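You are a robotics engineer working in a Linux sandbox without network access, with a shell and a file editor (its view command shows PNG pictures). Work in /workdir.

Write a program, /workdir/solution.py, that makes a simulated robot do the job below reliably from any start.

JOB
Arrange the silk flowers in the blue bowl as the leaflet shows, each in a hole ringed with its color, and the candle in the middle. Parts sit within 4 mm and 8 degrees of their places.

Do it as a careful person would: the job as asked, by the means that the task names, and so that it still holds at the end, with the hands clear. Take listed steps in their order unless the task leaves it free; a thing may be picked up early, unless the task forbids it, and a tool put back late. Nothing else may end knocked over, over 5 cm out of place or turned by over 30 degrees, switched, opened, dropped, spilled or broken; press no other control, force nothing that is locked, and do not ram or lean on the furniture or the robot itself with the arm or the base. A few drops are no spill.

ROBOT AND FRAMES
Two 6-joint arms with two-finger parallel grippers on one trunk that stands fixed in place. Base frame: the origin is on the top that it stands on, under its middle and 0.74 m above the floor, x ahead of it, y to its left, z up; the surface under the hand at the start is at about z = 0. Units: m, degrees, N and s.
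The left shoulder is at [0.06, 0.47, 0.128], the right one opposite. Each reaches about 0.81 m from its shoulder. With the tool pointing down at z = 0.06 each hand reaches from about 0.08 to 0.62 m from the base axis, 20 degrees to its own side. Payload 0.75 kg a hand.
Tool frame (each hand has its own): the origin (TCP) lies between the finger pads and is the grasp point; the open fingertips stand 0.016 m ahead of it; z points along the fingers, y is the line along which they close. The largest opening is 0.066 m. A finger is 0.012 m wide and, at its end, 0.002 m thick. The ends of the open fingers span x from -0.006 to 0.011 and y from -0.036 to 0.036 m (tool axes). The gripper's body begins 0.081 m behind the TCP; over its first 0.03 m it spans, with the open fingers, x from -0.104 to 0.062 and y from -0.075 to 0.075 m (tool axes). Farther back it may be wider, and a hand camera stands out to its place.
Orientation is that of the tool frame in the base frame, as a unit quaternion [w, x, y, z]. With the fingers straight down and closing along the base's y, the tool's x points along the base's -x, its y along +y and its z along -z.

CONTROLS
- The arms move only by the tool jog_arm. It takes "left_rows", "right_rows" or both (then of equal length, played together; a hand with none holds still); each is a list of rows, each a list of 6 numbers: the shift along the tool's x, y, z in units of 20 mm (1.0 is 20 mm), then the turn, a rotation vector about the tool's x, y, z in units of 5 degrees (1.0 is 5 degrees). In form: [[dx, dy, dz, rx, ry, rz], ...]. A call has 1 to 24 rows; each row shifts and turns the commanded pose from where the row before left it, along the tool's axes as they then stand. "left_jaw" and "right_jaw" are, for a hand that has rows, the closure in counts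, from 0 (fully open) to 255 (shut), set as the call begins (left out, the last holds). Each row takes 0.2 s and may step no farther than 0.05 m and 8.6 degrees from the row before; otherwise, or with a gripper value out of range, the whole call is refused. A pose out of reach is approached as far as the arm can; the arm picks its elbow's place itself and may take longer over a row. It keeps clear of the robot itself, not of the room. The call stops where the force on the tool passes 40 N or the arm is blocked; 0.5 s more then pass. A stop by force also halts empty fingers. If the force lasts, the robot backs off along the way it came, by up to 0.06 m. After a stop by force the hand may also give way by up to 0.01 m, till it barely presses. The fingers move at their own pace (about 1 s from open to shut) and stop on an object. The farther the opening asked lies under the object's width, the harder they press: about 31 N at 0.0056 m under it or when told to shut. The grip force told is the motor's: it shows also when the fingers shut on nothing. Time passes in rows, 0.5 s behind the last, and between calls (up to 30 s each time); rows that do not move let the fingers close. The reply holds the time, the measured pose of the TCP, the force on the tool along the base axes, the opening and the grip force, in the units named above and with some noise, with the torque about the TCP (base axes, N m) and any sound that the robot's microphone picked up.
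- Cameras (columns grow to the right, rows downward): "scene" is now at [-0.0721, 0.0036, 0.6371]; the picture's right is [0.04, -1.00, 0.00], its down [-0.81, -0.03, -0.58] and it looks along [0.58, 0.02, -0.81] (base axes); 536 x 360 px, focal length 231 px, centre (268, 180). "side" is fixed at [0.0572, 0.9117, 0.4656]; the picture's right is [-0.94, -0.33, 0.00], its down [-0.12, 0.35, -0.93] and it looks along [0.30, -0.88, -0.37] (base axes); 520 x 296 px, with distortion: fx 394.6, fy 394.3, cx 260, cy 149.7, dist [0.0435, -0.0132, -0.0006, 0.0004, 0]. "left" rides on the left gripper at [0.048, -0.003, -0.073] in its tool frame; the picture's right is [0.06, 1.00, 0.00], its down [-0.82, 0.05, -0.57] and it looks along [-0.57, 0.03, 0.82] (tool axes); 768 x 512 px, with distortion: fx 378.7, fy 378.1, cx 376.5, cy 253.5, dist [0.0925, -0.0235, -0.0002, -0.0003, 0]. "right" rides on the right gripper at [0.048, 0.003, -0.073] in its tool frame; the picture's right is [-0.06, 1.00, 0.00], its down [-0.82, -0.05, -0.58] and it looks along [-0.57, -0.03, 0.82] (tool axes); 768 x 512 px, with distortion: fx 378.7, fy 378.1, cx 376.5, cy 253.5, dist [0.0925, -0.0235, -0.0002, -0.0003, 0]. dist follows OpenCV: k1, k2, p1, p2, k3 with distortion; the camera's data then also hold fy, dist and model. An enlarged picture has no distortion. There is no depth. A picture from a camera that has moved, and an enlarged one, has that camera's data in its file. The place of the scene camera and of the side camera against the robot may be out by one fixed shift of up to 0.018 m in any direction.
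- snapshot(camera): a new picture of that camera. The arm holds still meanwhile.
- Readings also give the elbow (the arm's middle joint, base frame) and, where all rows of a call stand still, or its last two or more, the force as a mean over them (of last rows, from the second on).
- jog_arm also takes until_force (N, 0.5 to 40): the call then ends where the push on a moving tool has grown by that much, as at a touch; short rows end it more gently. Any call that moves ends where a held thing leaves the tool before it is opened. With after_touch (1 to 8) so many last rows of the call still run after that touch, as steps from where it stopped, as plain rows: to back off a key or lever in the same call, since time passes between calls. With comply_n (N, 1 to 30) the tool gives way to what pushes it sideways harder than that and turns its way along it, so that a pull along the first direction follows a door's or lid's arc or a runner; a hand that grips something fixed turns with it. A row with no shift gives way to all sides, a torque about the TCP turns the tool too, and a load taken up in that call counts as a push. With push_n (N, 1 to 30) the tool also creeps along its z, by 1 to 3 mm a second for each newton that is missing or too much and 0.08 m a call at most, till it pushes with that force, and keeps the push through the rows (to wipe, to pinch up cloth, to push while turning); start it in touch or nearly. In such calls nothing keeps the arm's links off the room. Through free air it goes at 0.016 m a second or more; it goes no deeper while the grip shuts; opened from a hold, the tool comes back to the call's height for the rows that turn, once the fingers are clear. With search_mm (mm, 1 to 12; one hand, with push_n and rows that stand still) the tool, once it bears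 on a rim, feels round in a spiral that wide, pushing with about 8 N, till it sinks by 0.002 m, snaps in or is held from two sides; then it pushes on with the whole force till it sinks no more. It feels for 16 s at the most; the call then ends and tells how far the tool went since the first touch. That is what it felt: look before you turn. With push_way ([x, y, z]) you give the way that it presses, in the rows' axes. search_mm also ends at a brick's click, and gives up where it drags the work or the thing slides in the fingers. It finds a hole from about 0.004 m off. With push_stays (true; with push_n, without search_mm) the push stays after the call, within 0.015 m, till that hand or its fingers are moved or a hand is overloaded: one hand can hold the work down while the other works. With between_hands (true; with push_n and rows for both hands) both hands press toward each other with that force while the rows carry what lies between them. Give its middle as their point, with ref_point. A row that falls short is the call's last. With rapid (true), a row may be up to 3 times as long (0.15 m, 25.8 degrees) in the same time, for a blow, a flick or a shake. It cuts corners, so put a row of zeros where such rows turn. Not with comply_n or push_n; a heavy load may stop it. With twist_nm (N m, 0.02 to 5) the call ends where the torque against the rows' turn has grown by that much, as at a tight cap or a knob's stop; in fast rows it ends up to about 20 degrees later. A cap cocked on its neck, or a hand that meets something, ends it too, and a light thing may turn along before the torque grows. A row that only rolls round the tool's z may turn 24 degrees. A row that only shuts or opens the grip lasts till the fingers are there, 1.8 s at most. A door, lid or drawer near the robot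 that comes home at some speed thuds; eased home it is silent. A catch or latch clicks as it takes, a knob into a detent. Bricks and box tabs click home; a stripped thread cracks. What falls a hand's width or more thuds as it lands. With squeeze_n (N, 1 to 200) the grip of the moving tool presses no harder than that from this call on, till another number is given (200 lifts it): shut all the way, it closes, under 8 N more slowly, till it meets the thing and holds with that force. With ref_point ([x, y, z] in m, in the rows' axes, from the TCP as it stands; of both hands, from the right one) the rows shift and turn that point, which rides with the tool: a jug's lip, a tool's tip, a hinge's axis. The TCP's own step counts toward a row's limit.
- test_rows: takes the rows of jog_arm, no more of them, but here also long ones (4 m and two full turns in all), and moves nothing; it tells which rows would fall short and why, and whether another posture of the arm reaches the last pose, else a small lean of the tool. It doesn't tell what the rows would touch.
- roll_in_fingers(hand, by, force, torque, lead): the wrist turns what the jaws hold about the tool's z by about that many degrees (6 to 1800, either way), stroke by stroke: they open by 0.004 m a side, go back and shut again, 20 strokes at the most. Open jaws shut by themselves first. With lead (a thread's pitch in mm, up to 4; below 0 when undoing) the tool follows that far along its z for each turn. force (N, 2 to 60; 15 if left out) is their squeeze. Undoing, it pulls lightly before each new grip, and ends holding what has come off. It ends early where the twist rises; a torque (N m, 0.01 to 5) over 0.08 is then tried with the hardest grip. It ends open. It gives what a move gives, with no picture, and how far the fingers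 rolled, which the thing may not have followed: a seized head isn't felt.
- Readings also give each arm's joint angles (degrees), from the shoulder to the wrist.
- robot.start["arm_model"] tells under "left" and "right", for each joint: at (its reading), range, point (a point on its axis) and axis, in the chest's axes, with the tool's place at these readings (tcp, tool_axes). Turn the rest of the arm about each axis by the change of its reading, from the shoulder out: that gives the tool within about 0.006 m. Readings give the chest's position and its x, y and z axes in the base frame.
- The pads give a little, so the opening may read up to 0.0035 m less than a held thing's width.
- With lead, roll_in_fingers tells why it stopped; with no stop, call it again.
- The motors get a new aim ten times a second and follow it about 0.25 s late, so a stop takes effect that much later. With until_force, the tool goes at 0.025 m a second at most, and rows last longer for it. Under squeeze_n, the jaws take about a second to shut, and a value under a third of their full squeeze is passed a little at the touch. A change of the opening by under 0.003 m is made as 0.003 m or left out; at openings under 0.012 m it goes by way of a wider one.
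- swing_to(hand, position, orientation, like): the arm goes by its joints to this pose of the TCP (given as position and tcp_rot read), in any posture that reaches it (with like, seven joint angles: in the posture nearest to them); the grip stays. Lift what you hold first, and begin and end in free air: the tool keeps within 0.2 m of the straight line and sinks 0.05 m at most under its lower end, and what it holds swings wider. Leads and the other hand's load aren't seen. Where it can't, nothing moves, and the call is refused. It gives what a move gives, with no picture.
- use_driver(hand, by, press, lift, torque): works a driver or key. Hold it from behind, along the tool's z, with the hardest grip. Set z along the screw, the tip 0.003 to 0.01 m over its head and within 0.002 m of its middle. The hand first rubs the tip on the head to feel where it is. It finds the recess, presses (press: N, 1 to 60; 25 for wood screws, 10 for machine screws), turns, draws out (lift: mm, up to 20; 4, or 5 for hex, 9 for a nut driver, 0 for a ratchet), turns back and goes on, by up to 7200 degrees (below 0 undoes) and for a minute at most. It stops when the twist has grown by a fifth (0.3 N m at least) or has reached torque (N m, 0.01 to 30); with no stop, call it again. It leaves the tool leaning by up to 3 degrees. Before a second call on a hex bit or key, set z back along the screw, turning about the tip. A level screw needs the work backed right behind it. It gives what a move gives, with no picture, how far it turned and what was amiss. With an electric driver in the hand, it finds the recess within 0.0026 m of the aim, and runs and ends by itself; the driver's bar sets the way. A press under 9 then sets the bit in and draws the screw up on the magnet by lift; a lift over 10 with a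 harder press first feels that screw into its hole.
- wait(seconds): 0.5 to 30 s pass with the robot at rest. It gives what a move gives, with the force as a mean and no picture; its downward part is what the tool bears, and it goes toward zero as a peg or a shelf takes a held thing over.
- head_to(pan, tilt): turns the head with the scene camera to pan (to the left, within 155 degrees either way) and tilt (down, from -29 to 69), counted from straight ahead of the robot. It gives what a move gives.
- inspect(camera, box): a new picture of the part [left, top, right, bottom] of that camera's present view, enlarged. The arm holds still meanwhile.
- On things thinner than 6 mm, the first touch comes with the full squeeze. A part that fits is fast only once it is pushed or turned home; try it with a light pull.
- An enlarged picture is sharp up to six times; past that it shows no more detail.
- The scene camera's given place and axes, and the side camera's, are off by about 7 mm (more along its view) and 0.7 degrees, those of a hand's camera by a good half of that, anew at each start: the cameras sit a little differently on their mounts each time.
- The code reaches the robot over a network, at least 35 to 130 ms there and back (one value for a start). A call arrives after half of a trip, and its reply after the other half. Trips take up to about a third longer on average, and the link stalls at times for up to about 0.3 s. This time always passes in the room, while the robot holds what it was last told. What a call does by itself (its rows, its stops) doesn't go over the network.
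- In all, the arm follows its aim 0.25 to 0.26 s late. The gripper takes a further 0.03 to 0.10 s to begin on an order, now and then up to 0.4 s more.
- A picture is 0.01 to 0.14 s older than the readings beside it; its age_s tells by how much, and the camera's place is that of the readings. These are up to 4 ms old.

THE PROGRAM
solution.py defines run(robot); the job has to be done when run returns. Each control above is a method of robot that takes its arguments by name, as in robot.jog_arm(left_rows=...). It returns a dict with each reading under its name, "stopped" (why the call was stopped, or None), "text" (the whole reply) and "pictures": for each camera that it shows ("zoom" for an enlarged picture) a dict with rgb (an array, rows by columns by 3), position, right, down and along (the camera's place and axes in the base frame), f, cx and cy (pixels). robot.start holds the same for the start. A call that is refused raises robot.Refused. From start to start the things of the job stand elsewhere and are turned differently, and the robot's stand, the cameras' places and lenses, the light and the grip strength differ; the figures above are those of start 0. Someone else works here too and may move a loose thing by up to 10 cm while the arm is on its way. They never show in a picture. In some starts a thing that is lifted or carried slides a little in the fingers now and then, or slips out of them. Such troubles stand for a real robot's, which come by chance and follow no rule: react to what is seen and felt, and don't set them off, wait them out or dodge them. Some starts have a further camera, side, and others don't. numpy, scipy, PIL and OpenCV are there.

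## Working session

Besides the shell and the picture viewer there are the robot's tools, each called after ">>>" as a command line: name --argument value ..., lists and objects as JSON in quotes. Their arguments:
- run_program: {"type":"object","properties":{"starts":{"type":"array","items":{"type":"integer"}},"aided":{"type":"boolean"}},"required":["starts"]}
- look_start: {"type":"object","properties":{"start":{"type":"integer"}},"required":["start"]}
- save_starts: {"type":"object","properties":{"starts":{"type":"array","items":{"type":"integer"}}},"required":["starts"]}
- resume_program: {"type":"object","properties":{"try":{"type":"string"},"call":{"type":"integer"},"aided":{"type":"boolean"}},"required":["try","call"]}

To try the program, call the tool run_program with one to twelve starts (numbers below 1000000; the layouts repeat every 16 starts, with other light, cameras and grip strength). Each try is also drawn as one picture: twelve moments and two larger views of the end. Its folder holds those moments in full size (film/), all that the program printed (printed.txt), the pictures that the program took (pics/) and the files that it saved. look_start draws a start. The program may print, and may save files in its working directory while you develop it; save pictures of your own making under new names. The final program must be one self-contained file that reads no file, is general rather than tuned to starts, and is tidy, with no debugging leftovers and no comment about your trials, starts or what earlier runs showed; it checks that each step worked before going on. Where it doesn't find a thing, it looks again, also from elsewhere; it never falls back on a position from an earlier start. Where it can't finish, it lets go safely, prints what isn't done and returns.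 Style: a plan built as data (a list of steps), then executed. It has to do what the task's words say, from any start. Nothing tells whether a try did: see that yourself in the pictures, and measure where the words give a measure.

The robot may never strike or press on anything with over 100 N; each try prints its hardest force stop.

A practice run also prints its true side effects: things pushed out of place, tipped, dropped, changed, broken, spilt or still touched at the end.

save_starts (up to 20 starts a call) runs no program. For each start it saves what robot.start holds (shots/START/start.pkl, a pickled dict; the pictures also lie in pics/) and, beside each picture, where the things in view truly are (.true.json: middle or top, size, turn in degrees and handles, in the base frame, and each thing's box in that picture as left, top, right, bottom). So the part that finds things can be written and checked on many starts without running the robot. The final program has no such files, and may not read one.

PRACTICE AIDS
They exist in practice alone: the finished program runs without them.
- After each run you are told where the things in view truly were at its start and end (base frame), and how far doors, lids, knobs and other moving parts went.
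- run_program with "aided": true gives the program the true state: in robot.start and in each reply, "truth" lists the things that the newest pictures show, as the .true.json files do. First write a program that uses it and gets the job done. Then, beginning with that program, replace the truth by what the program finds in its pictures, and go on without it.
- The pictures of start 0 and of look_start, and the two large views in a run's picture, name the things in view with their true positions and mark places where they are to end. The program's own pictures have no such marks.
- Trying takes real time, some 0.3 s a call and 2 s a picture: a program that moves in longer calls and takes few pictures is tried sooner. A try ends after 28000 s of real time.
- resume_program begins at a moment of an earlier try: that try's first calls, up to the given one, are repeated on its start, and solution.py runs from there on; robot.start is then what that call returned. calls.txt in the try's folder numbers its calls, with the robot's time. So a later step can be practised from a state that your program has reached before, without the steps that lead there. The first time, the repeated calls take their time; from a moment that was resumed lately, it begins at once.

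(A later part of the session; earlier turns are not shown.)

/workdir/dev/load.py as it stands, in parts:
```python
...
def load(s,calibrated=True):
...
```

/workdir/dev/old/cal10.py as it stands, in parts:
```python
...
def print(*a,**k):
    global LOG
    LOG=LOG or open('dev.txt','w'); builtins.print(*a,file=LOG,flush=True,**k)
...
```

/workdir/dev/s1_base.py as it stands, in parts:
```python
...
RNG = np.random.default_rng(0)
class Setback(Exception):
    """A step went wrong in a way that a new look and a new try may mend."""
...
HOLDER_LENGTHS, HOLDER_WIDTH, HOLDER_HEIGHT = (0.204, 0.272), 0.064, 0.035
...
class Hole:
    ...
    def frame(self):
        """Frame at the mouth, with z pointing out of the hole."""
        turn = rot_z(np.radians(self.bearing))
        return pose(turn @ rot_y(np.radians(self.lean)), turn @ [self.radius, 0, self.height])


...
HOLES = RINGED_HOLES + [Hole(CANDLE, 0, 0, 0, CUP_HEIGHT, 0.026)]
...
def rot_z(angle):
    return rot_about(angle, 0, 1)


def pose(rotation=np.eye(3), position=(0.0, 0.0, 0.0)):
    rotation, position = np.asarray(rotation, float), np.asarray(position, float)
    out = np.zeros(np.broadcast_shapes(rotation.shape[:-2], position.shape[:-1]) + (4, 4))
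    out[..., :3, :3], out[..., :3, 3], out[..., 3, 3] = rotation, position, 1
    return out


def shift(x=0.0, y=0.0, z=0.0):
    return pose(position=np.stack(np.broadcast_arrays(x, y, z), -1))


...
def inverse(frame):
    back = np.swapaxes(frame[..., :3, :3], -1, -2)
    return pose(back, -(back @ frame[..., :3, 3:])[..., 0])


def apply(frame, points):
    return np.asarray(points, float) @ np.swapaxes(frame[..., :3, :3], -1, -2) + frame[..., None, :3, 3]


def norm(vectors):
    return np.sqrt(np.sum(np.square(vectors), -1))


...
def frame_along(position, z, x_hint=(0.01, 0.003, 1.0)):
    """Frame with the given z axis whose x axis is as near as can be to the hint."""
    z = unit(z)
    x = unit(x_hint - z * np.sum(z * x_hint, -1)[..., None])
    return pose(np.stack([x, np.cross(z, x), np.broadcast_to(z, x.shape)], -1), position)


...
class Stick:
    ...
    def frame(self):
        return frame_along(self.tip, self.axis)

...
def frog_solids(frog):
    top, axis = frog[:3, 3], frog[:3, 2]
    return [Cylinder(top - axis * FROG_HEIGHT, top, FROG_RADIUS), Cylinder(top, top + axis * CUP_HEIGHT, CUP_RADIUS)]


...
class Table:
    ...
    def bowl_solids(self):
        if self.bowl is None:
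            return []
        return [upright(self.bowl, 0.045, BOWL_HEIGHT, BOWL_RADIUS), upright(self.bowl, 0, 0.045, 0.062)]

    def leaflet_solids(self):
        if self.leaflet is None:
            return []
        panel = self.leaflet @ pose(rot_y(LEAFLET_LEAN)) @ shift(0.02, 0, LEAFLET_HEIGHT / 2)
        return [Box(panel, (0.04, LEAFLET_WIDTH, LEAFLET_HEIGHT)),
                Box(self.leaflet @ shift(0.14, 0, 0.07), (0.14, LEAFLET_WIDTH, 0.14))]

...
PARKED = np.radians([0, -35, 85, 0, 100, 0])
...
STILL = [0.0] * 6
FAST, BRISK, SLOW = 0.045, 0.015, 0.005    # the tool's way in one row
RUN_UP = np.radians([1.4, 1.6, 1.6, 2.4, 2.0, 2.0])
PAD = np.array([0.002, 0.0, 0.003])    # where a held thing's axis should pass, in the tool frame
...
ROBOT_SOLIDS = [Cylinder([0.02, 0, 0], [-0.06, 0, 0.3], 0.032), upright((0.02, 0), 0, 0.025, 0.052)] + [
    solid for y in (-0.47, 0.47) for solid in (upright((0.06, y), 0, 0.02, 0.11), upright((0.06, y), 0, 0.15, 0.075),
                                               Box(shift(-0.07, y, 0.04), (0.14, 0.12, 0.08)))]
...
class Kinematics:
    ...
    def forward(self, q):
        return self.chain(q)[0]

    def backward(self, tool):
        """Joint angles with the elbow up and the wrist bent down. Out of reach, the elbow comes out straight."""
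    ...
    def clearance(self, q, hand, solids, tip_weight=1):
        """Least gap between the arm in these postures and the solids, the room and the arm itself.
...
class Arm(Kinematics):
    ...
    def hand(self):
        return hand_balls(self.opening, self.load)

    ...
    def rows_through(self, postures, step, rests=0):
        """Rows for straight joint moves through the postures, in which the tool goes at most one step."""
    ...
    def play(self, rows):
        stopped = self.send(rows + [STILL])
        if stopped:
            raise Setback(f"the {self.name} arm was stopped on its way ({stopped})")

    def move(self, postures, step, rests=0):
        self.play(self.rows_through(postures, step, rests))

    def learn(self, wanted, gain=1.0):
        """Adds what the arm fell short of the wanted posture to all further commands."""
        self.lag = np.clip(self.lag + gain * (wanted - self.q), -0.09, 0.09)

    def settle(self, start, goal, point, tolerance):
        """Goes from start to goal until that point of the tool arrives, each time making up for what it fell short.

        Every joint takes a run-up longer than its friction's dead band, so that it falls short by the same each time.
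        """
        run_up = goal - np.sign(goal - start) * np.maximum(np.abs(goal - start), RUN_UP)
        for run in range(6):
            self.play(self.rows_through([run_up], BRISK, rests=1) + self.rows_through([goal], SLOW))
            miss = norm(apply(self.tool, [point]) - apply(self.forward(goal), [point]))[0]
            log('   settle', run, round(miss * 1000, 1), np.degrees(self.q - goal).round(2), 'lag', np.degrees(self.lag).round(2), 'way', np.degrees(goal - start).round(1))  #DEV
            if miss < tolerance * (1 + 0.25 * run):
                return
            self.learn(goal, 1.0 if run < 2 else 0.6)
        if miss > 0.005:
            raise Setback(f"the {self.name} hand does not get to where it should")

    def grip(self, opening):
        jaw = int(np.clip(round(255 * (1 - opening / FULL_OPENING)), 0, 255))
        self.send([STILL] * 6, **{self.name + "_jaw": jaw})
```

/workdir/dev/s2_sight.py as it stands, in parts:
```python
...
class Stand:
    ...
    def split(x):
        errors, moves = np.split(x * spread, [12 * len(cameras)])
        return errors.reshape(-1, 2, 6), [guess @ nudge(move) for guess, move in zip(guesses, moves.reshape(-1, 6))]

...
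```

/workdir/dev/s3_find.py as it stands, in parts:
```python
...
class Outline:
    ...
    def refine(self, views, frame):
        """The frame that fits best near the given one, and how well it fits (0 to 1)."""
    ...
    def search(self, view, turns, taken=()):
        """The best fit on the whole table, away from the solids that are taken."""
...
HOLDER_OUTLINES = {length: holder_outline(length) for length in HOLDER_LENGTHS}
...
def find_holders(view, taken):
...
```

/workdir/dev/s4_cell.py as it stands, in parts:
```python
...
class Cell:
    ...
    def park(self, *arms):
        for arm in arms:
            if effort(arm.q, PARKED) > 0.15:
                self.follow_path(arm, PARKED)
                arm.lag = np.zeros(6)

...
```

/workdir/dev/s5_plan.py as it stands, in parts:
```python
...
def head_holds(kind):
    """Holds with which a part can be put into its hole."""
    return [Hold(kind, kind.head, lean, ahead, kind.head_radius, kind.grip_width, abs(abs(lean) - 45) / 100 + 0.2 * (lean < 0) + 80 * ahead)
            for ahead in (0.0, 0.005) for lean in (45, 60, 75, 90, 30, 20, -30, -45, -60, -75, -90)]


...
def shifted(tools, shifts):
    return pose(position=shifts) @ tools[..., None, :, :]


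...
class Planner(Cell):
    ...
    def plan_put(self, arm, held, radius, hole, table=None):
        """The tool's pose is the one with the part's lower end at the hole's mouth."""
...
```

```bash
cd /workdir/dev; cp old/solution_014.py ../solution.py; python - <<'EOF'
import pickle,numpy as np
np.set_printoptions(precision=2,suppress=True,linewidth=200,floatmode='fixed',sign=' ')
for name,p,tool,rec in pickle.load(open('../runs/015_start10/hyst.pkl','rb')):
    print(name,p)
    for tag,c,q,rq in rec: print(tag,'%5.1f'%c[0],q, ' q-c', q-c)
EOF
```

```text
right (50, 25, 45, 20, 60, 30)
0  -1.5 [-1.70 -2.09 -0.92 -2.01 -1.86 -1.51]  q-c [-0.20 -0.59  0.58 -0.51 -0.36 -0.01]
1  -1.3 [-1.66 -1.93 -0.52 -1.30 -1.79 -1.60]  q-c [-0.36 -0.63  0.78  0.00 -0.49 -0.30]
1  -1.1 [-1.39 -1.49 -0.58 -1.28 -1.10 -1.44]  q-c [-0.29 -0.39  0.52 -0.18  0.00 -0.34]
1  -0.9 [-1.09 -1.14 -0.83 -1.21 -0.58 -0.62]  q-c [-0.19 -0.24  0.07 -0.31  0.32  0.28]
1  -0.7 [-1.09 -1.06 -0.66 -0.58 -0.78 -0.91]  q-c [-0.39 -0.36  0.04  0.12 -0.08 -0.21]
1  -0.5 [-0.73 -0.61 -0.73 -0.65 -0.40 -0.74]  q-c [-0.23 -0.11 -0.23 -0.15  0.10 -0.24]
1  -0.3 [-0.45 -0.66  0.28 -0.28 -0.60 -0.67]  q-c [-0.15 -0.36  0.58  0.02 -0.30 -0.37]
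1  -0.1 [-0.40 -0.27  0.18 -0.18  0.07 -0.21]  q-c [-0.30 -0.17  0.28 -0.08  0.17 -0.11]
1   0.1 [-0.11  0.36 -0.47 -0.16  0.89  0.04]  q-c [-0.21  0.26 -0.57 -0.26  0.79 -0.06]
1   0.3 [ 0.10  0.36  0.33 -0.15  0.72  0.51]  q-c [-0.20  0.06  0.03 -0.45  0.42  0.21]
1   0.5 [ 0.21  0.40  0.30  0.22  0.60  0.53]  q-c [-0.29 -0.10 -0.20 -0.28  0.10  0.03]
2   0.5 [ 0.23  0.38  0.37  0.21  0.54  0.53]  q-c [-0.27 -0.12 -0.13 -0.29  0.04  0.03]
2   0.5 [ 0.23  0.36  0.44  0.22  0.49  0.50]  q-c [-0.27 -0.14 -0.06 -0.28 -0.01  0.00]
3   0.2 [ 0.19  0.46 -0.19  0.17  0.98  0.42]  q-c [-0.01  0.26 -0.39 -0.03  0.78  0.22]
3  -0.1 [ 0.06  0.42 -0.59 -0.25  0.44  0.37]  q-c [ 0.16  0.52 -0.49 -0.15  0.54  0.47]
3  -0.4 [-0.18  0.43 -0.34 -0.55 -0.21  0.08]  q-c [ 0.22  0.83  0.06 -0.15  0.19  0.48]
3  -0.7 [-0.33  0.26 -0.32 -0.82 -0.75 -0.15]  q-c [ 0.37  0.96  0.38 -0.12 -0.05  0.55]
3  -1.0 [-0.59  0.05 -0.69 -1.44 -0.77 -0.42]  q-c [ 0.41  1.05  0.31 -0.44  0.23  0.58]
3  -1.3 [-0.92 -0.16 -1.61 -1.75 -0.73 -0.86]  q-c [ 0.38  1.14 -0.31 -0.45  0.57  0.44]
3  -1.6 [-1.35 -0.33 -1.52 -1.73 -1.08 -1.10]  q-c [ 0.25  1.27  0.08 -0.13  0.52  0.50]
3  -1.9 [-1.55 -0.80 -2.15 -2.37 -1.75 -1.45]  q-c [ 0.35  1.10 -0.25 -0.47  0.15  0.45]
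3  -2.2 [-1.93 -1.10 -2.15 -2.31 -2.08 -1.76]  q-c [ 0.27  1.10  0.05 -0.11  0.12  0.44]
3  -2.5 [-2.12 -1.43 -2.52 -2.78 -2.37 -1.91]  q-c [ 0.38  1.07 -0.02 -0.28  0.13  0.59]
3  -2.8 [-2.47 -1.52 -3.18 -2.96 -2.51 -2.35]  q-c [ 0.33  1.28 -0.38 -0.16  0.29  0.45]
3  -3.1 [-2.75 -1.86 -3.33 -3.39 -2.76 -2.35]  q-c [ 0.35  1.24 -0.23 -0.29  0.34  0.75]
4  -2.0 [-2.10 -2.03 -2.40 -2.49 -1.80 -1.73]  q-c [-0.10 -0.03 -0.40 -0.49  0.20  0.27]
4  -1.0 [-1.19 -1.43 -0.93 -1.55 -1.04 -1.03]  q-c [-0.19 -0.43  0.07 -0.55 -0.04 -0.03]
4   0.0 [-0.34 -0.13 -0.24  0.00  0.21 -0.11]  q-c [-0.34 -0.13 -0.24  0.00  0.21 -0.11]
4   1.0 [ 0.65  0.59  1.30  0.88  0.78  0.66]  q-c [-0.35 -0.41  0.30 -0.12 -0.22 -0.34]
4   2.0 [ 1.86  2.03  1.34  1.24  2.39  2.21]  q-c [-0.14  0.03 -0.66 -0.76  0.39  0.21]
4   3.0 [ 2.66  2.91  2.38  2.79  3.55  2.72]  q-c [-0.34 -0.09 -0.62 -0.21  0.55 -0.28]
4   4.0 [ 3.76  4.10  3.17  3.46  4.60  3.83]  q-c [-0.24  0.10 -0.83 -0.54  0.60 -0.17]
5   4.0 [ 4.43  5.16  4.16  3.48  4.18  4.69]  q-c [ 0.43  1.16  0.16 -0.52  0.18  0.69]
5   4.0 [ 4.34  5.15  4.11  3.63  4.29  4.35]  q-c [ 0.34  1.15  0.11 -0.37  0.29  0.35]
5   4.0 [ 4.43  5.25  4.35  3.53  4.31  4.80]  q-c [ 0.43  1.25  0.35 -0.47  0.31  0.80]
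5   4.0 [ 4.25  5.33  3.83  3.70  4.68  4.39]  q-c [ 0.25  1.33 -0.17 -0.30  0.68  0.39]
right (40, -3, 85, -30, 70, -40)
0  -1.5 [-1.95 -2.48 -1.21 -1.04 -1.70 -1.67]  q-c [-0.45 -0.98  0.29  0.46 -0.20 -0.17]
1  -1.3 [-1.70 -2.24 -1.00 -0.99 -1.55 -1.27]  q-c [-0.40 -0.94  0.30  0.31 -0.25  0.03]
1  -1.1 [-1.29 -1.82 -0.99 -0.91 -1.05 -1.09]  q-c [-0.19 -0.72  0.11  0.19  0.05  0.01]
1  -0.9 [-1.08 -1.52 -1.00 -0.84 -0.82 -0.80]  q-c [-0.18 -0.62 -0.10  0.06  0.08  0.10]
1  -0.7 [-1.03 -1.50 -0.64 -0.55 -0.77 -0.70]  q-c [-0.33 -0.80  0.06  0.15 -0.07  0.00]
1  -0.5 [-0.79 -1.30 -0.44 -0.46 -0.50 -0.36]  q-c [-0.29 -0.80  0.06  0.04  0.00  0.14]
1  -0.3 [-0.56 -1.02 -0.01 -0.08 -0.19 -0.19]  q-c [-0.26 -0.72  0.29  0.22  0.11  0.11]
1  -0.1 [-0.42 -0.93  0.05  0.05 -0.36  0.02]  q-c [-0.32 -0.83  0.15  0.15 -0.26  0.12]
1   0.1 [-0.28 -0.67  0.01  0.34 -0.03  0.09]  q-c [-0.38 -0.77 -0.09  0.24 -0.13 -0.01]
1   0.3 [ 0.21 -0.50  0.36  0.36  0.22  0.54]  q-c [-0.09 -0.80  0.06  0.06 -0.08  0.24]
1   0.5 [ 0.24 -0.45  0.88  0.62  0.23  0.85]  q-c [-0.26 -0.95  0.38  0.12 -0.27  0.35]
2   0.5 [ 0.31 -0.38  0.85  0.46  0.34  0.93]  q-c [-0.19 -0.88  0.35 -0.04 -0.16  0.43]
2   0.5 [ 0.32 -0.40  0.91  0.45  0.31  0.96]  q-c [-0.18 -0.90  0.41 -0.05 -0.19  0.46]
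3   0.2 [ 0.31 -0.35  0.86  0.76  0.22  0.15]  q-c [ 0.11 -0.55  0.66  0.56  0.02 -0.05]
3  -0.1 [ 0.21 -0.32  0.61  0.41  0.17  0.23]  q-c [ 0.31 -0.22  0.71  0.51  0.27  0.33]
3  -0.4 [-0.27 -0.33  0.34  0.27 -0.17 -0.20]  q-c [ 0.13  0.07  0.74  0.67  0.23  0.20]
3  -0.7 [-0.87 -0.44 -0.29  0.17 -0.52 -0.96]  q-c [-0.17  0.26  0.41  0.87  0.18 -0.26]
3  -1.0 [-0.93 -0.65 -0.50 -0.24 -0.69 -1.11]  q-c [ 0.07  0.35  0.50  0.76  0.31 -0.11]
3  -1.3 [-1.21 -1.17 -0.58 -0.48 -1.34 -1.22]  q-c [ 0.09  0.13  0.72  0.82 -0.04  0.08]
3  -1.6 [-1.28 -1.25 -0.92 -1.14 -1.26 -1.26]  q-c [ 0.32  0.35  0.68  0.46  0.34  0.34]
3  -1.9 [-1.79 -1.55 -1.05 -1.40 -1.86 -1.57]  q-c [ 0.11  0.35  0.85  0.50  0.04  0.33]
3  -2.2 [-2.13 -2.04 -1.36 -1.38 -2.28 -1.99]  q-c [ 0.07  0.16  0.84  0.82 -0.08  0.21]
3  -2.5 [-2.48 -2.34 -1.69 -1.90 -2.23 -2.56]  q-c [ 0.02  0.16  0.81  0.60  0.27 -0.06]
3  -2.8 [-2.69 -2.92 -1.76 -2.06 -2.82 -2.54]  q-c [ 0.11 -0.12  1.04  0.74 -0.02  0.26]
3  -3.1 [-2.92 -3.11 -1.87 -2.70 -3.16 -2.85]  q-c [ 0.18 -0.01  1.23  0.40 -0.06  0.25]
4  -2.0 [-2.13 -2.77 -1.95 -1.95 -1.63 -1.87]  q-c [-0.13 -0.77  0.05  0.05  0.37  0.13]
4  -1.0 [-1.39 -1.71 -0.92 -0.67 -1.00 -1.10]  q-c [-0.39 -0.71  0.08  0.33  0.00 -0.10]
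4   0.0 [-0.29 -0.96  0.31  0.23 -0.04  0.10]  q-c [-0.29 -0.96  0.31  0.23 -0.04  0.10]
4   1.0 [ 0.87  0.12  1.16  1.10  0.89  1.26]  q-c [-0.13 -0.88  0.16  0.10 -0.11  0.26]
4   2.0 [ 2.02  1.35  2.06  2.12  1.97  2.23]  q-c [ 0.02 -0.65  0.06  0.12 -0.03  0.23]
4   3.0 [ 2.82  2.16  3.33  2.99  2.81  2.98]  q-c [-0.18 -0.84  0.33 -0.01 -0.19 -0.02]
4   4.0 [ 3.77  2.94  4.58  4.13  3.36  4.16]  q-c [-0.23 -1.06  0.58  0.13 -0.64  0.16]
5   4.0 [ 4.23  4.59  4.67  4.55  4.09  4.23]  q-c [ 0.23  0.59  0.67  0.55  0.09  0.23]
5   4.0 [ 4.39  4.55  4.80  4.35  4.00  4.56]  q-c [ 0.39  0.55  0.80  0.35  0.00  0.56]
5   4.0 [ 4.16  4.36  4.63  4.18  4.01  4.19]  q-c [ 0.16  0.36  0.63  0.18  0.01  0.19]
5   4.0 [ 4.30  4.42  5.06  4.35  3.85  4.53]  q-c [ 0.30  0.42  1.06  0.35 -0.15  0.53]
left (45, 10, 62, -20, 80, 10)
0  -1.5 [-2.00 -2.04 -1.44 -1.07 -1.70 -1.81]  q-c [-0.50 -0.54  0.06  0.43 -0.20 -0.31]
1  -1.3 [-1.86 -1.96 -1.18 -1.00 -1.50 -1.45]  q-c [-0.56 -0.66  0.12  0.30 -0.20 -0.15]
1  -1.1 [-1.59 -1.53 -1.15 -0.80 -1.12 -1.22]  q-c [-0.49 -0.43 -0.05  0.30 -0.02 -0.12]
1  -0.9 [-1.52 -1.51 -0.87 -0.47 -1.16 -1.14]  q-c [-0.62 -0.61  0.03  0.43 -0.26 -0.24]
1  -0.7 [-1.20 -1.46 -0.47 -0.46 -1.01 -0.69]  q-c [-0.50 -0.76  0.23  0.24 -0.31  0.01]
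1  -0.5 [-1.13 -1.41 -0.02 -0.14 -0.99 -0.58]  q-c [-0.63 -0.91  0.48  0.36 -0.49 -0.08]
1  -0.3 [-0.90 -1.11  0.11  0.02 -0.78 -0.35]  q-c [-0.60 -0.81  0.41  0.32 -0.48 -0.05]
1  -0.1 [-0.64 -1.09  0.41  0.32 -0.83 -0.34]  q-c [-0.54 -0.99  0.51  0.42 -0.73 -0.24]
1   0.1 [-0.17 -0.71  0.31  0.32 -0.25  0.03]  q-c [-0.27 -0.81  0.21  0.22 -0.35 -0.07]
1   0.3 [-0.19 -0.34  0.53  0.73  0.32  0.16]  q-c [-0.49 -0.64  0.23  0.43  0.02 -0.14]
1   0.5 [ 0.15 -0.33  0.71  0.76  0.15  0.56]  q-c [-0.35 -0.83  0.21  0.26 -0.35  0.06]
2   0.5 [ 0.16 -0.36  0.79  0.75  0.10  0.58]  q-c [-0.34 -0.86  0.29  0.25 -0.40  0.08]
2   0.5 [ 0.25 -0.17  0.70  0.61  0.33  0.64]  q-c [-0.25 -0.67  0.20  0.11 -0.17  0.14]
3   0.2 [ 0.21 -0.14  0.64  0.74  0.42  0.37]  q-c [ 0.01 -0.34  0.44  0.54  0.22  0.17]
3  -0.1 [-0.11 -0.09  0.36  0.59  0.16 -0.00]  q-c [-0.01  0.01  0.46  0.69  0.26  0.10]
3  -0.4 [-0.31 -0.18  0.40  0.04 -0.49 -0.35]  q-c [ 0.09  0.22  0.80  0.44 -0.09  0.05]
3  -0.7 [-0.64 -0.14 -0.32 -0.16 -0.28 -0.51]  q-c [ 0.06  0.56  0.38  0.54  0.42  0.19]
3  -1.0 [-0.88 -0.31 -0.56 -0.63 -0.76 -0.89]  q-c [ 0.12  0.69  0.44  0.37  0.24  0.11]
3  -1.3 [-1.24 -0.74 -1.22 -0.77 -1.30 -1.27]  q-c [ 0.06  0.56  0.08  0.53  0.00  0.03]
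3  -1.6 [-1.58 -0.79 -1.47 -0.86 -1.22 -1.31]  q-c [ 0.02  0.81  0.13  0.74  0.38  0.29]
3  -1.9 [-1.95 -1.31 -1.38 -1.06 -1.69 -1.92]  q-c [-0.05  0.59  0.52  0.84  0.21 -0.02]
3  -2.2 [-2.34 -1.80 -1.30 -1.25 -2.33 -2.27]  q-c [-0.14  0.40  0.90  0.95 -0.13 -0.07]
3  -2.5 [-2.54 -1.97 -1.84 -1.82 -2.47 -2.23]  q-c [-0.04  0.53  0.66  0.68  0.03  0.27]
3  -2.8 [-2.95 -2.33 -1.90 -1.90 -2.74 -2.75]  q-c [-0.15  0.47  0.90  0.90  0.06  0.05]
3  -3.1 [-3.11 -2.65 -2.77 -2.30 -2.77 -2.95]  q-c [-0.01  0.45  0.33  0.80  0.33  0.15]
4  -2.0 [-2.46 -2.47 -1.52 -1.68 -2.32 -2.05]  q-c [-0.46 -0.47  0.48  0.32 -0.32 -0.05]
4  -1.0 [-1.32 -1.52 -1.08 -0.52 -0.62 -1.16]  q-c [-0.32 -0.52 -0.08  0.48  0.38 -0.16]
4   0.0 [-0.44 -0.55 -0.19  0.24  0.10 -0.25]  q-c [-0.44 -0.55 -0.19  0.24  0.10 -0.25]
4   1.0 [ 0.51  0.36  0.84  1.43  0.89  0.63]  q-c [-0.49 -0.64 -0.16  0.43 -0.11 -0.37]
4   2.0 [ 1.80  1.22  2.14  1.91  1.87  2.02]  q-c [-0.20 -0.78  0.14 -0.09 -0.13  0.02]
4   3.0 [ 2.67  2.35  2.95  3.16  2.98  2.81]  q-c [-0.33 -0.65 -0.05  0.16 -0.02 -0.19]
4   4.0 [ 3.80  3.50  3.84  4.23  4.12  3.85]  q-c [-0.20 -0.50 -0.16  0.23  0.12 -0.15]
5   4.0 [ 4.16  4.82  3.97  4.35  4.41  4.08]  q-c [ 0.16  0.82 -0.03  0.35  0.41  0.08]
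5   4.0 [ 4.13  4.76  4.09  4.53  4.36  3.95]  q-c [ 0.13  0.76  0.09  0.53  0.36 -0.05]
5   4.0 [ 4.25  4.61  4.13  4.32  4.22  4.07]  q-c [ 0.25  0.61  0.13  0.32  0.22  0.07]
5   4.0 [ 4.15  4.77  4.23  4.67  4.29  4.15]  q-c [ 0.15  0.77  0.23  0.67  0.29  0.15]
```

```bash
cd /workdir/dev; python - <<'EOF'
exec(open('s1_base.py').read())
import pickle
np.set_printoptions(precision=2,suppress=True,linewidth=200,floatmode='fixed',sign=' ')
for name,p,tool,rec in pickle.load(open('../runs/015_start10/hyst.pkl','rb')):
    k=Kinematics(name); q0=np.radians(p)
    print(name,p, 'IK-vs-read sd',np.std([q-rq for t,c,q,rq in rec],0))
    E=[]
    for tag,c,q,rq in rec:
        d=inverse(k.forward(q0+np.radians(c)))@k.forward(q0+np.radians(q))
        E.append((tag,*(d[:3,3]*1000),*Rotation.from_matrix(d[:3,:3]).as_rotvec(degrees=True)))
    E=np.array(E)
    if p[0]==50: print(E[:14])
    for sel in (slice(2,11),slice(18,25),slice(26,32),slice(32,36)): print('   mean',E[sel,1:].mean(0),'sd',E[sel,1:].std(0,ddof=1))
EOF
```

```text
right (50, 25, 45, 20, 60, 30) IK-vs-read sd [ 0.04  0.05  0.10  0.08  0.08  0.09]
[[ 0.00 -2.73 -1.54 -3.55  0.31 -0.66 -0.18]
 [ 1.00 -2.77 -2.01 -3.37  0.06 -0.54 -0.06]
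 [ 1.00 -1.37 -2.94 -2.05  0.38 -0.16 -0.24]
 [ 1.00 -1.27 -1.73 -2.38  0.38 -0.10  0.18]
 [ 1.00 -3.73 -0.58 -4.12 -0.13 -0.51 -0.02]
 [ 1.00 -2.77 -0.58 -2.54  0.08 -0.37 -0.27]
 [ 1.00 -0.72 -1.28 -1.26  0.05 -0.19 -0.20]
 [ 1.00 -1.20 -3.13 -1.16  0.35 -0.01  0.06]
 [ 1.00 -1.00 -2.32 -0.55  0.49  0.21 -0.16]
 [ 1.00 -0.63 -3.89  0.17  0.70  0.10  0.13]
 [ 1.00 -3.26 -1.46 -2.58  0.20 -0.45 -0.03]
 [ 2.00 -3.10 -1.48 -2.40  0.20 -0.45 -0.03]
 [ 2.00 -3.00 -1.61 -2.28  0.20 -0.45 -0.03]
 [ 3.00  1.42 -1.14  0.69  0.34  0.56  0.17]]
   mean [-1.77 -1.99 -1.83  0.28 -0.16 -0.06] sd [ 1.16  1.16  1.28  0.25  0.25  0.16]
   mean [ 6.45 -4.79 10.91  0.75  1.14  0.47] sd [ 0.84  1.12  0.88  0.16  0.23  0.18]
   mean [-3.29 -0.70 -3.62  0.20 -0.47 -0.28] sd [ 0.12  0.48  0.63  0.16  0.14  0.17]
   mean [ 4.68 -7.37 12.73  1.31  1.20  0.60] sd [ 0.70  0.74  0.97  0.12  0.16  0.20]
right (40, -3, 85, -30, 70, -40) IK-vs-read sd [ 0.05  0.04  0.06  0.08  0.06  0.07]
   mean [ 3.24 -2.56 -4.51  0.42 -0.33  0.68] sd [ 0.52  0.90  0.56  0.15  0.13  0.11]
   mean [-1.41  7.58  4.25 -1.21  0.08 -0.16] sd [ 0.68  0.55  0.81  0.06  0.20  0.14]
   mean [ 2.85 -1.77 -4.37  0.39 -0.45  0.58] sd [ 1.01  0.41  0.55  0.13  0.18  0.14]
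   mean [-1.65  7.03  6.12 -1.05  0.49 -0.29] sd [ 0.71  1.35  0.86  0.21  0.02  0.04]
left (45, 10, 62, -20, 80, 10) IK-vs-read sd [ 0.04  0.05  0.09  0.06  0.08  0.06]
   mean [-0.60  4.76 -4.21  0.16 -0.62 -0.54] sd [ 0.55  0.81  0.90  0.08  0.25  0.10]
   mean [ 3.99 -4.88  7.20  0.66  1.21  0.08] sd [ 1.33  0.34  1.35  0.10  0.27  0.13]
   mean [-0.56  3.66 -4.89  0.17 -0.47 -0.35] sd [ 0.69  0.95  0.48  0.14  0.25  0.06]
   mean [ 2.45 -4.47  6.38  0.25  1.19  0.28] sd [ 0.45  0.46  0.87  0.13  0.18  0.07]
```

```bash
cd /workdir/dev; python - <<'EOF'
import re,numpy as np,glob
np.set_printoptions(precision=2,suppress=True,linewidth=200,floatmode='fixed',sign=' ')
for f in sorted(glob.glob('../runs/01[34]*/dev.txt')):
    D={'left':[],'right':[]}; arm='left'
    for l in open(f):
        m=re.search(r'path (left|right)',l)
        if m: arm=m[1]
        if 'settle' in l:
            v=[np.array(x.split(),float) for x in re.findall(r'\[([^\]]*)\]',l)[1:]]
            D[arm].append((v[1]-v[0],np.sign(v[2]+1e-9*0),abs(v[2])))
    for a,d in D.items():
        if len(d)<10: continue
        c,s,w=map(np.array,zip(*d))
        P=np.array([[c[s[:,j]==k,j].mean() if (s[:,j]==k).any() else np.nan for j in range(6)] for k in (1,-1)])
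        S=np.array([[c[s[:,j]==k,j].std() if (s[:,j]==k).any() else np.nan for j in range(6)] for k in (1,-1)])
        print(f[8:19],a,len(d),'bias',P.mean(0),'w',(P[0]-P[1])/2,'sd',np.nanmean(S,0))
EOF
```

```text
Traceback (most recent call last):
  File "<stdin>", line 10, in <module>
IndexError: list index out of range
```

```bash
cd /workdir/dev; python - <<'EOF'
import re,numpy as np,glob
np.set_printoptions(precision=2,suppress=True,linewidth=200,floatmode='fixed',sign=' ')
for f in sorted(glob.glob('../runs/014*/dev.txt')):
    D={'left':[],'right':[]}; arm='left'
    for l in open(f):
        m=re.search(r'path (left|right)',l)
        if m: arm=m[1]
        if 'settle' in l:
            v=[np.array(x.split(),float) for x in re.findall(r'\[([^\]]*)\]',l)[1:]]
            D[arm].append((v[1]-v[0],np.sign(v[2]+1e-9*0),abs(v[2])))
    for a,d in D.items():
        if len(d)<10: continue
        c,s,w=map(np.array,zip(*d))
        P=np.array([[c[s[:,j]==k,j].mean() if (s[:,j]==k).any() else np.nan for j in range(6)] for k in (1,-1)])
        S=np.array([[c[s[:,j]==k,j].std() if (s[:,j]==k).any() else np.nan for j in range(6)] for k in (1,-1)])
        print(f[8:19],a,len(d),'bias',P.mean(0),'w',(P[0]-P[1])/2,'sd',np.nanmean(S,0))
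EOF
```

```text
014_start1/ left 43 bias [ 0.18 -0.81  0.65  0.32   nan -0.13] w [ 0.09  0.74 -0.01 -0.14   nan  0.41] sd [ 0.22  0.36  0.39  0.51  0.34  0.28]
014_start1/ right 21 bias [-0.26 -0.31   nan  0.18  0.29 -0.09] w [ 0.40  0.79   nan -0.46  0.26 -0.12] sd [ 0.10  0.17  0.26  0.41  0.18  0.36]
014_start10 left 33 bias [-0.26 -0.52 -0.01 -0.18   nan -0.28] w [ 0.34  1.09  0.02  0.25   nan  0.06] sd [ 0.12  0.43  0.18  0.32  0.25  0.29]
014_start10 right 55 bias [-0.01 -0.81   nan  0.10   nan  0.07] w [ 0.34  0.88   nan  0.38   nan  0.79] sd [ 0.14  0.31  0.38  0.41  0.27  0.38]
```

```bash
cd /workdir/dev; python - <<'EOF'
s=open('s1_base.py').read()
a=s.index('    def settle(self'); b=s.index('    def grip(self')
new='''    def approach(self, start, goal, solids):
        """Goes from start to goal in ever shorter moves, each of which makes up for what the last fell short.

        Where there is room, every joint takes a run-up longer than its friction's dead band, so that none has to turn back.
        """
        longest = goal - np.sign(goal - start) * np.maximum(np.abs(goal - start), RUN_UP)
        run_ups = np.linspace(longest, start, 5)
        room = self.clearance(run_ups, self.hand(), solids)
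        run_up = run_ups[np.argmax(room >= min(room[-1], 0.006))]
        for gains in ((1.0, 0.7, 0.5), (0.6, 0.5, 0.4), (0.6, 0.5, 0.4)):
            rows = self.rows_through([run_up], BRISK, rests=1)
            for left, gain in zip((0.3, 0.14, 0.0), gains):
                wanted = goal + left * (run_up - goal)
                self.play(rows + self.rows_through([wanted], SLOW))
                self.learn(wanted, gain)
                rows = []
                log('   approach', ((self.tool - self.forward(wanted))[:3, 3] * 1000).round(1), np.degrees(self.q - wanted).round(2), 'lag', np.degrees(self.lag).round(2), 'way', np.degrees(goal - run_up).round(1))  #DEV
            if norm((self.tool - self.forward(goal))[:3, 3]) < 0.0035:
                return
        raise Setback(f"the {self.name} hand does not get to where it should")

    def advance(self, tool, way, distances, point=(0.0, 0.0, 0.0)):
        """Shifts the tool from that pose along the way, by each distance in turn, until it meets something.

        Steers against drift to the side. Tells how far the point of the tool got, and whether it met something.
        """
        for distance in distances:
            self.move([self.backward(shift(*way * distance) @ tool)], CREEP)
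            reached = (apply(self.tool, [point]) - apply(tool, [point]))[0] @ way
            log('   advance', round(distance * 1000), ((apply(self.tool, [point]) - apply(tool, [point]))[0] * 1000 - way * distance * 1000) @ frame_along(way, way)[:3, :3], self.force)  #DEV
            if distance - reached > BLOCKED:
                return reached, True
            self.learn(self.backward(shift(*way * reached) @ tool), 0.5)
        return reached, False

'''
s=s[:a]+new+s[b:]
s=s.replace("FAST, BRISK, SLOW = 0.045, 0.015, 0.005    # the tool's way in one row","FAST, BRISK, SLOW, CREEP = 0.045, 0.015, 0.006, 0.003    # the tool's way in one row\nBLOCKED = 0.004                                          # a hand that trails by more than this has met something")
s=s.replace("RUN_UP = np.radians([1.4, 1.6, 1.6, 2.4, 2.0, 2.0])","RUN_UP = np.radians([1.5, 2.4, 1.6, 2.0, 1.6, 2.0])")
open('s1_base.py','w').write(s)
EOF
cat > exp_appr.py <<'EOF'

np.set_printoptions(precision=1, suppress=True, linewidth=200, floatmode='fixed', sign=' ')
LOG=open('dev.txt','w')
def log(*a): print(*a,file=LOG,flush=True)
def run(robot):
    job=Planner(robot)
    for a in job.arms: a.move([PARKED],FAST)
    for a,xy in ((job.arms[1],(0.42,0.03)),(job.arms[1],(0.25,-0.1)),(job.arms[0],(0.42,0.0)),(job.arms[0],(0.25,0.16))):
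        job.table.frog=pose(rot_z(0.3),[*xy,0.2])
        n=0
        for hole in [HOLES[k] for k in (6,1,7,3,9,2,8,4,0,5)]:
            holds=head_holds(hole.kind)[:4]
            puts=[job.plan_put(a,h.held(),h.radius,hole) for h in holds]
            k=int(np.argmax([p.score for p in puts]))
            if np.isinf(puts[k].score): continue
            tool,held=puts[k].tool,holds[k].held(); axis=(job.table.frog@hole.frame())[:3,2]
            P=a.backward(shifted(tool,np.outer([0.035,0.008],axis)))
            log('CASE',a.name,xy,hole.kind.name,np.degrees(P[1]))
            a.move([P[0]+RNG.normal(0,0.06,6)*[1,0,1,1,1,1]-[0,0.1,0,0,0,0]],FAST); a.move([P[0]],FAST)
            try:
                a.approach(*P,[])
                a.advance(tool,-axis,[-0.004,0,0.005,0.012,0.02,0.026,0.029],held.tip)
            except Setback as e: log('SETBACK',e)
            a.move([P[0]],BRISK)
            n+=1
            if n==4: break
        job.park(a)
EOF
cat s1_base.py s2_sight.py s3_find.py s4_cell.py s5_plan.py exp_appr.py > ../solution.py
```

```text
(no output)
```

>>> run_program --starts '[10]' --aided true

```text
start 10: the program ran to its end; ended at 330 s after 215 calls; force stops 0; side effects: none; picture: runs/016_start10/film.png
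truly, at the start (base frame, m): footed bowl middle [0.423, 0.072, 0.036], turned 13.0 degrees; flower frog middle [0.19, 0.105, 0.027], turned 63.0 degrees; white silk chrysanthemum middle [0.355, -0.45, 0.016], turned 36.0 degrees; red silk rose middle [0.522, -0.256, 0.013], turned -114.0 degrees; white silk chrysanthemum middle [0.241, 0.329, 0.016], turned -12.0 degrees; red silk rose middle [0.137, -0.027, 0.013], turned 62.0 degrees; white silk chrysanthemum middle [0.348, 0.279, 0.016], turned -101.0 degrees; red silk rose middle [0.277, -0.232, 0.032], turned 71.0 degrees; yellow silk tulip middle [0.188, -0.096, 0.011], turned 45.0 degrees; yellow silk tulip middle [0.466, -0.085, 0.011], turned -101.0 degrees; yellow silk tulip middle [0.474, -0.383, 0.011], turned 156.0 degrees; taper candle middle [0.443, 0.417, 0.102], turned -91.0 degrees; stem holder middle [0.324, -0.258, 0.018], turned -94.0 degrees; stem holder middle [0.434, -0.265, 0.018], turned -94.0 degrees; stem holder middle [0.442, 0.349, 0.018], turned -91.0 degrees; centerpiece leaflet middle [0.677, 0.121, 0.133], turned -91.0 degrees
truly, at the end (base frame, m): footed bowl middle [0.423, 0.072, 0.036], turned 13.0 degrees; flower frog middle [0.19, 0.105, 0.027], turned 63.0 degrees; white silk chrysanthemum middle [0.355, -0.45, 0.016], turned 36.0 degrees; red silk rose middle [0.522, -0.256, 0.013], turned -114.0 degrees; white silk chrysanthemum middle [0.241, 0.329, 0.016], turned -12.0 degrees; red silk rose middle [0.137, -0.027, 0.013], turned 62.0 degrees; white silk chrysanthemum middle [0.348, 0.279, 0.016], turned -101.0 degrees; red silk rose middle [0.277, -0.232, 0.032], turned 71.0 degrees; yellow silk tulip middle [0.188, -0.096, 0.011], turned 45.0 degrees; yellow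 silk tulip middle [0.466, -0.085, 0.011], turned -101.0 degrees; yellow silk tulip middle [0.474, -0.383, 0.011], turned 156.0 degrees; taper candle middle [0.443, 0.417, 0.102], turned -91.0 degrees
```

```bash
cd /workdir/dev; cp old/solution_014.py ../solution.py; python - <<'EOF'
import re,numpy as np
np.set_printoptions(precision=1,suppress=True,linewidth=220,floatmode='fixed',sign=' ')
cur=None; cases=[]
for l in open('../runs/016_start10/dev.txt'):
    if 'CASE' in l: cur=dict(name=l.strip()[5:],ap=[],ad=[]); cases.append(cur)
    v=[np.array(x.split(),float) for x in re.findall(r'\[([^\]]*)\]',l)]
    if 'approach' in l: cur['ap'].append(np.linalg.norm(v[0])); cur['way']=v[3]
    if 'advance' in l: cur['ad'].append(v[0])
    if 'SETBACK' in l: print(l)
for c in cases:
    ad=np.array(c['ad']).reshape(-1,3)
    print(c['name'][:70],c['way']); print('    ap',np.array(c['ap']),'lat',np.hypot(ad[:,0],ad[:,1]),'ax',ad[:,2])
A=np.array([c['ad'] for c in cases if len(c['ad'])==7]); print(np.sqrt((A**2).mean(0)).T)
EOF
```

```text
right (0.42, 0.03) yellow tulip [ 60.3  27.4  55.1 -50.4  30.2  49.2] [ 1.5 -3.1 10.4 -8.4 -4.9  9.9]
    ap [ 14.8   1.4   0.3] lat [ 1.0  2.4  1.6  1.5  1.4  2.3  0.8] ax [-0.3 -1.3 -1.0 -0.8 -2.1 -1.8 -2.6]
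right (0.42, 0.03) white chrysanthemum [ 75.3  29.3  56.5 -58.0  55.8  [-1.5 -2.4  8.8 -2.8 -4.4  5.6]
    ap [ 7.7  0.8  0.5] lat [ 0.7  1.8  0.5  0.7  1.7  1.3  1.3] ax [ 0.6 -0.6  0.8  0.5  0.8  0.2 -0.6]
right (0.42, 0.03) yellow tulip [ 75.8  26.3  51.9 -63.2  68.0  61.5] [-1.5 -2.4  8.8 -2.0 -3.7  5.9]
    ap [ 2.4  2.0  2.3] lat [ 0.4  0.5  0.6  1.1  0.9  0.6  0.4] ax [ 0.2 -2.4  0.1  0.2 -0.5  0.2 -1.8]
right (0.42, 0.03) red rose [ 61.6  34.2  49.7 -31.1  31.4  20.7] [-1.5 -5.4 14.4 -5.6 -8.1  6.9]
    ap [ 4.8  0.9  1.3] lat [ 0.9  0.4  1.2  0.5  0.7  0.5  0.6] ax [ 0.1  0.2  0.3 -0.4 -0.1 -0.5 -0.8]
right (0.25, -0.1) yellow tulip [ 68.3   8.3  58.8 -18.0  84.7  27.5] [ 1.5 -4.7 12.4 -2.0 -7.2  2.6]
    ap [ 5.3  0.5  1.0] lat [ 0.7  0.1  0.1  0.7  0.4  0.4  0.7] ax [-1.1 -1.2 -1.5 -0.4 -0.8 -0.7 -1.0]
right (0.25, -0.1) white chrysanthemum [ 94.5   4.7  85.1 -52.7  79.8  [-1.5 -2.4  7.1 -2.0 -4.1  3.6]
    ap [ 4.9  1.3  1.3] lat [ 0.7  1.0  0.1  1.0  0.8  0.9  0.2] ax [-0.2 -0.2  0.2  1.2  0.7 -0.4 -0.1]
right (0.25, -0.1) yellow tulip [ 95.4   3.4  76.5 -57.0  96.7  77.4] [-1.5 -2.4  7.3  2.0 -3.7  4.4]
    ap [ 1.5  0.5  0.5] lat [ 0.8  0.6  0.3  0.8  1.0  0.1  0.4] ax [-1.1 -0.8 -0.4 -0.1 -0.8  0.9 -0.1]
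right (0.25, -0.1) red rose [ 83.2  20.3  61.6 -50.0  88.8  51.4] [ 1.5 -4.2 11.4  2.0 -4.5  5.6]
    ap [ 5.4  0.9  1.2] lat [ 0.6  1.2  0.9  0.5  1.1  0.7  1.0] ax [ 0.6  0.1  0.7  0.3 -1.1 -0.7  0.5]
left (0.42, 0.0) yellow tulip [ 31.4  21.0  58.7  59.0  63.4 -55.5] [ 1.5 -2.4  8.3  2.1 -3.9 -5.5]
    ap [ 11.5   1.6   0.8] lat [ 1.1  1.4  1.0  0.3  0.4  0.1  1.1] ax [ 0.2  1.3  1.3  0.7  0.9  1.4  0.9]
left (0.42, 0.0) white chrysanthemum [ 68.2  -1.6 101.4 -67.4  40.7  8 [-1.5  2.4  1.9 -4.2 -2.6  5.5]
    ap [ 16.2   2.2   1.0] lat [ 1.4  1.3  0.3  0.8  1.0  0.4  0.6] ax [-1.1 -1.4 -2.1 -1.5 -1.9 -1.3 -1.4]
left (0.42, 0.0) yellow tulip [ 71.9  18.6  55.7 -48.3  74.5  59.0] [-1.5 -2.4  7.9 -2.0 -4.6  4.4]
    ap [ 13.5   0.8   0.5] lat [ 0.2  0.7  1.3  1.1  0.2  0.7  1.2] ax [-0.6  0.3 -2.6 -3.8 -2.8 -1.8 -1.8]
left (0.42, 0.0) red rose [ 25.2  21.6  70.1  68.9  77.8 -87.1] [ 1.5  2.4  4.0  2.0 -2.9 -3.7]
    ap [ 13.9   1.3   0.3] lat [ 1.1  0.8  1.4  0.8  0.4  0.8  0.3] ax [ 1.0  0.7  0.6  0.6  0.6  0.2  0.6]
left (0.25, 0.16) yellow tulip [ 20.8  -6.0  87.6  57.1  98.8 -80.9] [ 1.5 -2.4  6.7 -2.0 -3.6 -4.1]
    ap [ 4.5  1.0  0.2] lat [ 0.4  0.1  0.5  0.6  0.7  0.9  1.0] ax [-0.1 -0.4 -0.7 -0.4  0.0 -0.0 -0.2]
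left (0.25, 0.16) white chrysanthemum [101.7 -42.0 134.9 -68.1  67.0   [-3.9  2.4  4.1 -2.0 -5.7  3.7]
    ap [ 6.8  1.3  0.7] lat [ 1.1  0.5  0.4  1.0  0.4  1.0  0.2] ax [ 0.0  0.4  0.8  0.1  0.0  0.4  1.5]
left (0.25, 0.16) yellow tulip [ 97.2 -18.0  99.8 -56.6  89.8  80.1] [-1.5 -2.4  5.9  2.0 -3.8  3.6]
    ap [ 4.3  0.5  0.7] lat [ 0.6  1.6  0.9  1.1  1.6  0.7  1.2] ax [-1.1  1.0  0.4 -0.2  1.1  1.6  0.7]
left (0.25, 0.16) red rose [   8.8  -18.9  119.5   68.6   89.9 -101.4] [ 2.5  2.4  4.3  2.0 -4.0 -3.6]
    ap [ 9.3  0.8  1.0] lat [ 0.8  0.4  0.6  1.0  0.4  0.2  0.4] ax [-0.1  0.2  0.1  0.4 -0.3  0.3  0.4]
[[ 0.7  0.7  0.6  0.5  0.7  0.5  0.5]
 [ 0.5  0.9  0.6  0.7  0.7  0.7  0.6]
 [ 0.7  1.0  1.1  1.1  1.2  1.0  1.2]]
```

```bash
cd /workdir/dev; ls ../data; cat > thold.py <<'EOF'
from load import *
import sys
for s in range(0,16):
    try: D,V,tb,cams=load(s)
    except FileNotFoundError: continue
    if s==0: print([(v.tag,v.camera.name) for v in V])
    ov=[v for v in V if v.camera.name=='scene' and v.size[0]<600][-1] if False else V[0]
    taken=ROBOT_SOLIDS+tb.bowl_solids()+frog_solids(tb.frog)+tb.leaflet_solids()
    H=find_holders(ov,taken)
    sv=[v for v in V if 'surv' in v.tag or 'tile' in v.tag]
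    out=[]
    for h in H:
        t=min(tb.holders,key=lambda t:norm(t.middle-h.middle))
        def err(f): 
            a,b=apply(f,[(-h.half[0],0,0),(h.half[0],0,0)])[:,:2],apply(t.frame,[(-h.half[0],0,0),(h.half[0],0,0)])[:,:2]
            return min(norm(a-b).max(),norm(a[::-1]-b).max())*1000
        o=HOLDER_OUTLINES[round(h.half[0]*2,3)]; f0=h.frame@shift(z=-HOLDER_HEIGHT/2)
        r=[err(f0)]
        for vs in ([v for v in sv if v.camera.name=='scene'],[v for v in sv if v.camera.name!='scene'],sv):
            f,fit=o.refine(vs,f0); r+= [err(f)]
        out.append(np.array(r).round(1).tolist())
    print(s,len(sv),out,flush=True)
EOF
time python thold.py
```

```text
col0.pkl
col1.pkl
col10.pkl
col11.pkl
col12.pkl
col13.pkl
col14.pkl
col15.pkl
col2.pkl
col3.pkl
col4.pkl
col5.pkl
col6.pkl
col7.pkl
col8.pkl
col9.pkl
sticks0.pkl
sticks1.pkl
sticks10.pkl
sticks11.pkl
sticks12.pkl
sticks13.pkl
sticks14.pkl
sticks15.pkl
sticks2.pkl
sticks3.pkl
sticks4.pkl
sticks5.pkl
sticks6.pkl
sticks7.pkl
sticks8.pkl
sticks9.pkl
[('overview', 'scene'), ('tile', 'scene'), ('tile', 'scene'), ('tile', 'scene'), ('tile', 'scene'), ('tile', 'scene'), ('tile', 'scene'), ('bowlzoom', 'scene'), ('cal', 'scene'), ('cal', 'left'), ('cal', 'left'), ('cal', 'left'), ('cal', 'left'), ('cal', 'left'), ('cal', 'left'), ('cal', 'left'), ('bowl', 'left'), ('bowl', 'left'), ('cal', 'right'), ('cal', 'right'), ('cal', 'right'), ('cal', 'right'), ('cal', 'right'), ('cal', 'right'), ('survey', 'right'), ('survey', 'right'), ('survey', 'right'), ('survey', 'right'), ('survey', 'left'), ('survey', 'left'), ('survey', 'left'), ('survey', 'left')]
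0 14 [[8.9, 8.9, 11.7, 9.3], [7.8, 9.3, 12.7, 9.7], [8.3, 4.0, 7.1, 6.7]]
1 14 [[5.1, 3.9, 5.4, 4.8], [7.4, 3.1, 4.6, 4.9], [6.4, 7.3, 8.7, 8.7]]
2 14 [[9.5, 8.8, 6.7, 7.9], [9.0, 7.3, 5.8, 8.0], [14.8, 13.6, 9.1, 9.8]]
3 14 [[5.8, 5.3, 3.0, 2.5], [6.0, 4.1, 6.4, 3.1], [7.0, 8.7, 2.4, 2.6]]
4 14 [[4.7, 4.9, 3.8, 4.4], [6.4, 6.4, 17.1, 5.8], [3.6, 5.3, 6.8, 5.7]]
5 14 [[2.6, 1.7, 7.5, 3.5], [2.6, 3.2, 3.9, 2.2], [5.5, 4.4, 8.4, 7.8]]
6 14 [[9.4, 9.8, 13.4, 9.4], [10.6, 9.1, 11.9, 11.1], [12.5, 9.6, 9.1, 8.9]]
7 14 [[5.2, 5.2, 3.0, 3.3], [10.7, 7.9, 1.7, 6.6], [9.4, 8.9, 3.5, 6.3]]
8 14 [[7.1, 6.3, 6.0, 5.9], [8.1, 7.2, 6.2, 6.1], [9.2, 8.4, 10.1, 10.6]]
9 14 [[12.1, 12.0, 3.6, 9.5], [14.8, 12.3, 3.9, 8.8], [8.2, 3.2, 7.0, 5.3]]
10 14 [[2.6, 2.0, 4.5, 2.9], [1.9, 3.1, 6.3, 3.9], [5.1, 1.4, 5.3, 1.1]]
11 14 [[4.4, 4.1, 1.9, 2.0], [5.7, 4.4, 3.0, 3.7], [7.1, 5.6, 7.6, 5.2]]
12 14 [[4.2, 6.8, 1.4, 3.2], [4.2, 3.5, 1.5, 2.1], [6.1, 7.1, 1.9, 4.6]]
13 14 [[5.1, 6.4, 5.4, 6.6], [6.5, 5.8, 3.7, 2.9], [6.2, 4.7, 7.3, 4.5]]
14 14 [[4.6, 4.1, 3.7, 3.1], [5.8, 4.3, 6.5, 4.8], [7.5, 7.3, 7.6, 6.0]]
15 14 [[3.5, 3.6, 5.4, 4.6], [3.0, 3.6, 5.5, 4.8], [9.4, 8.1, 4.6, 4.9]]
real	0m48.635s
user	0m47.899s
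sys	0m0.562s
```

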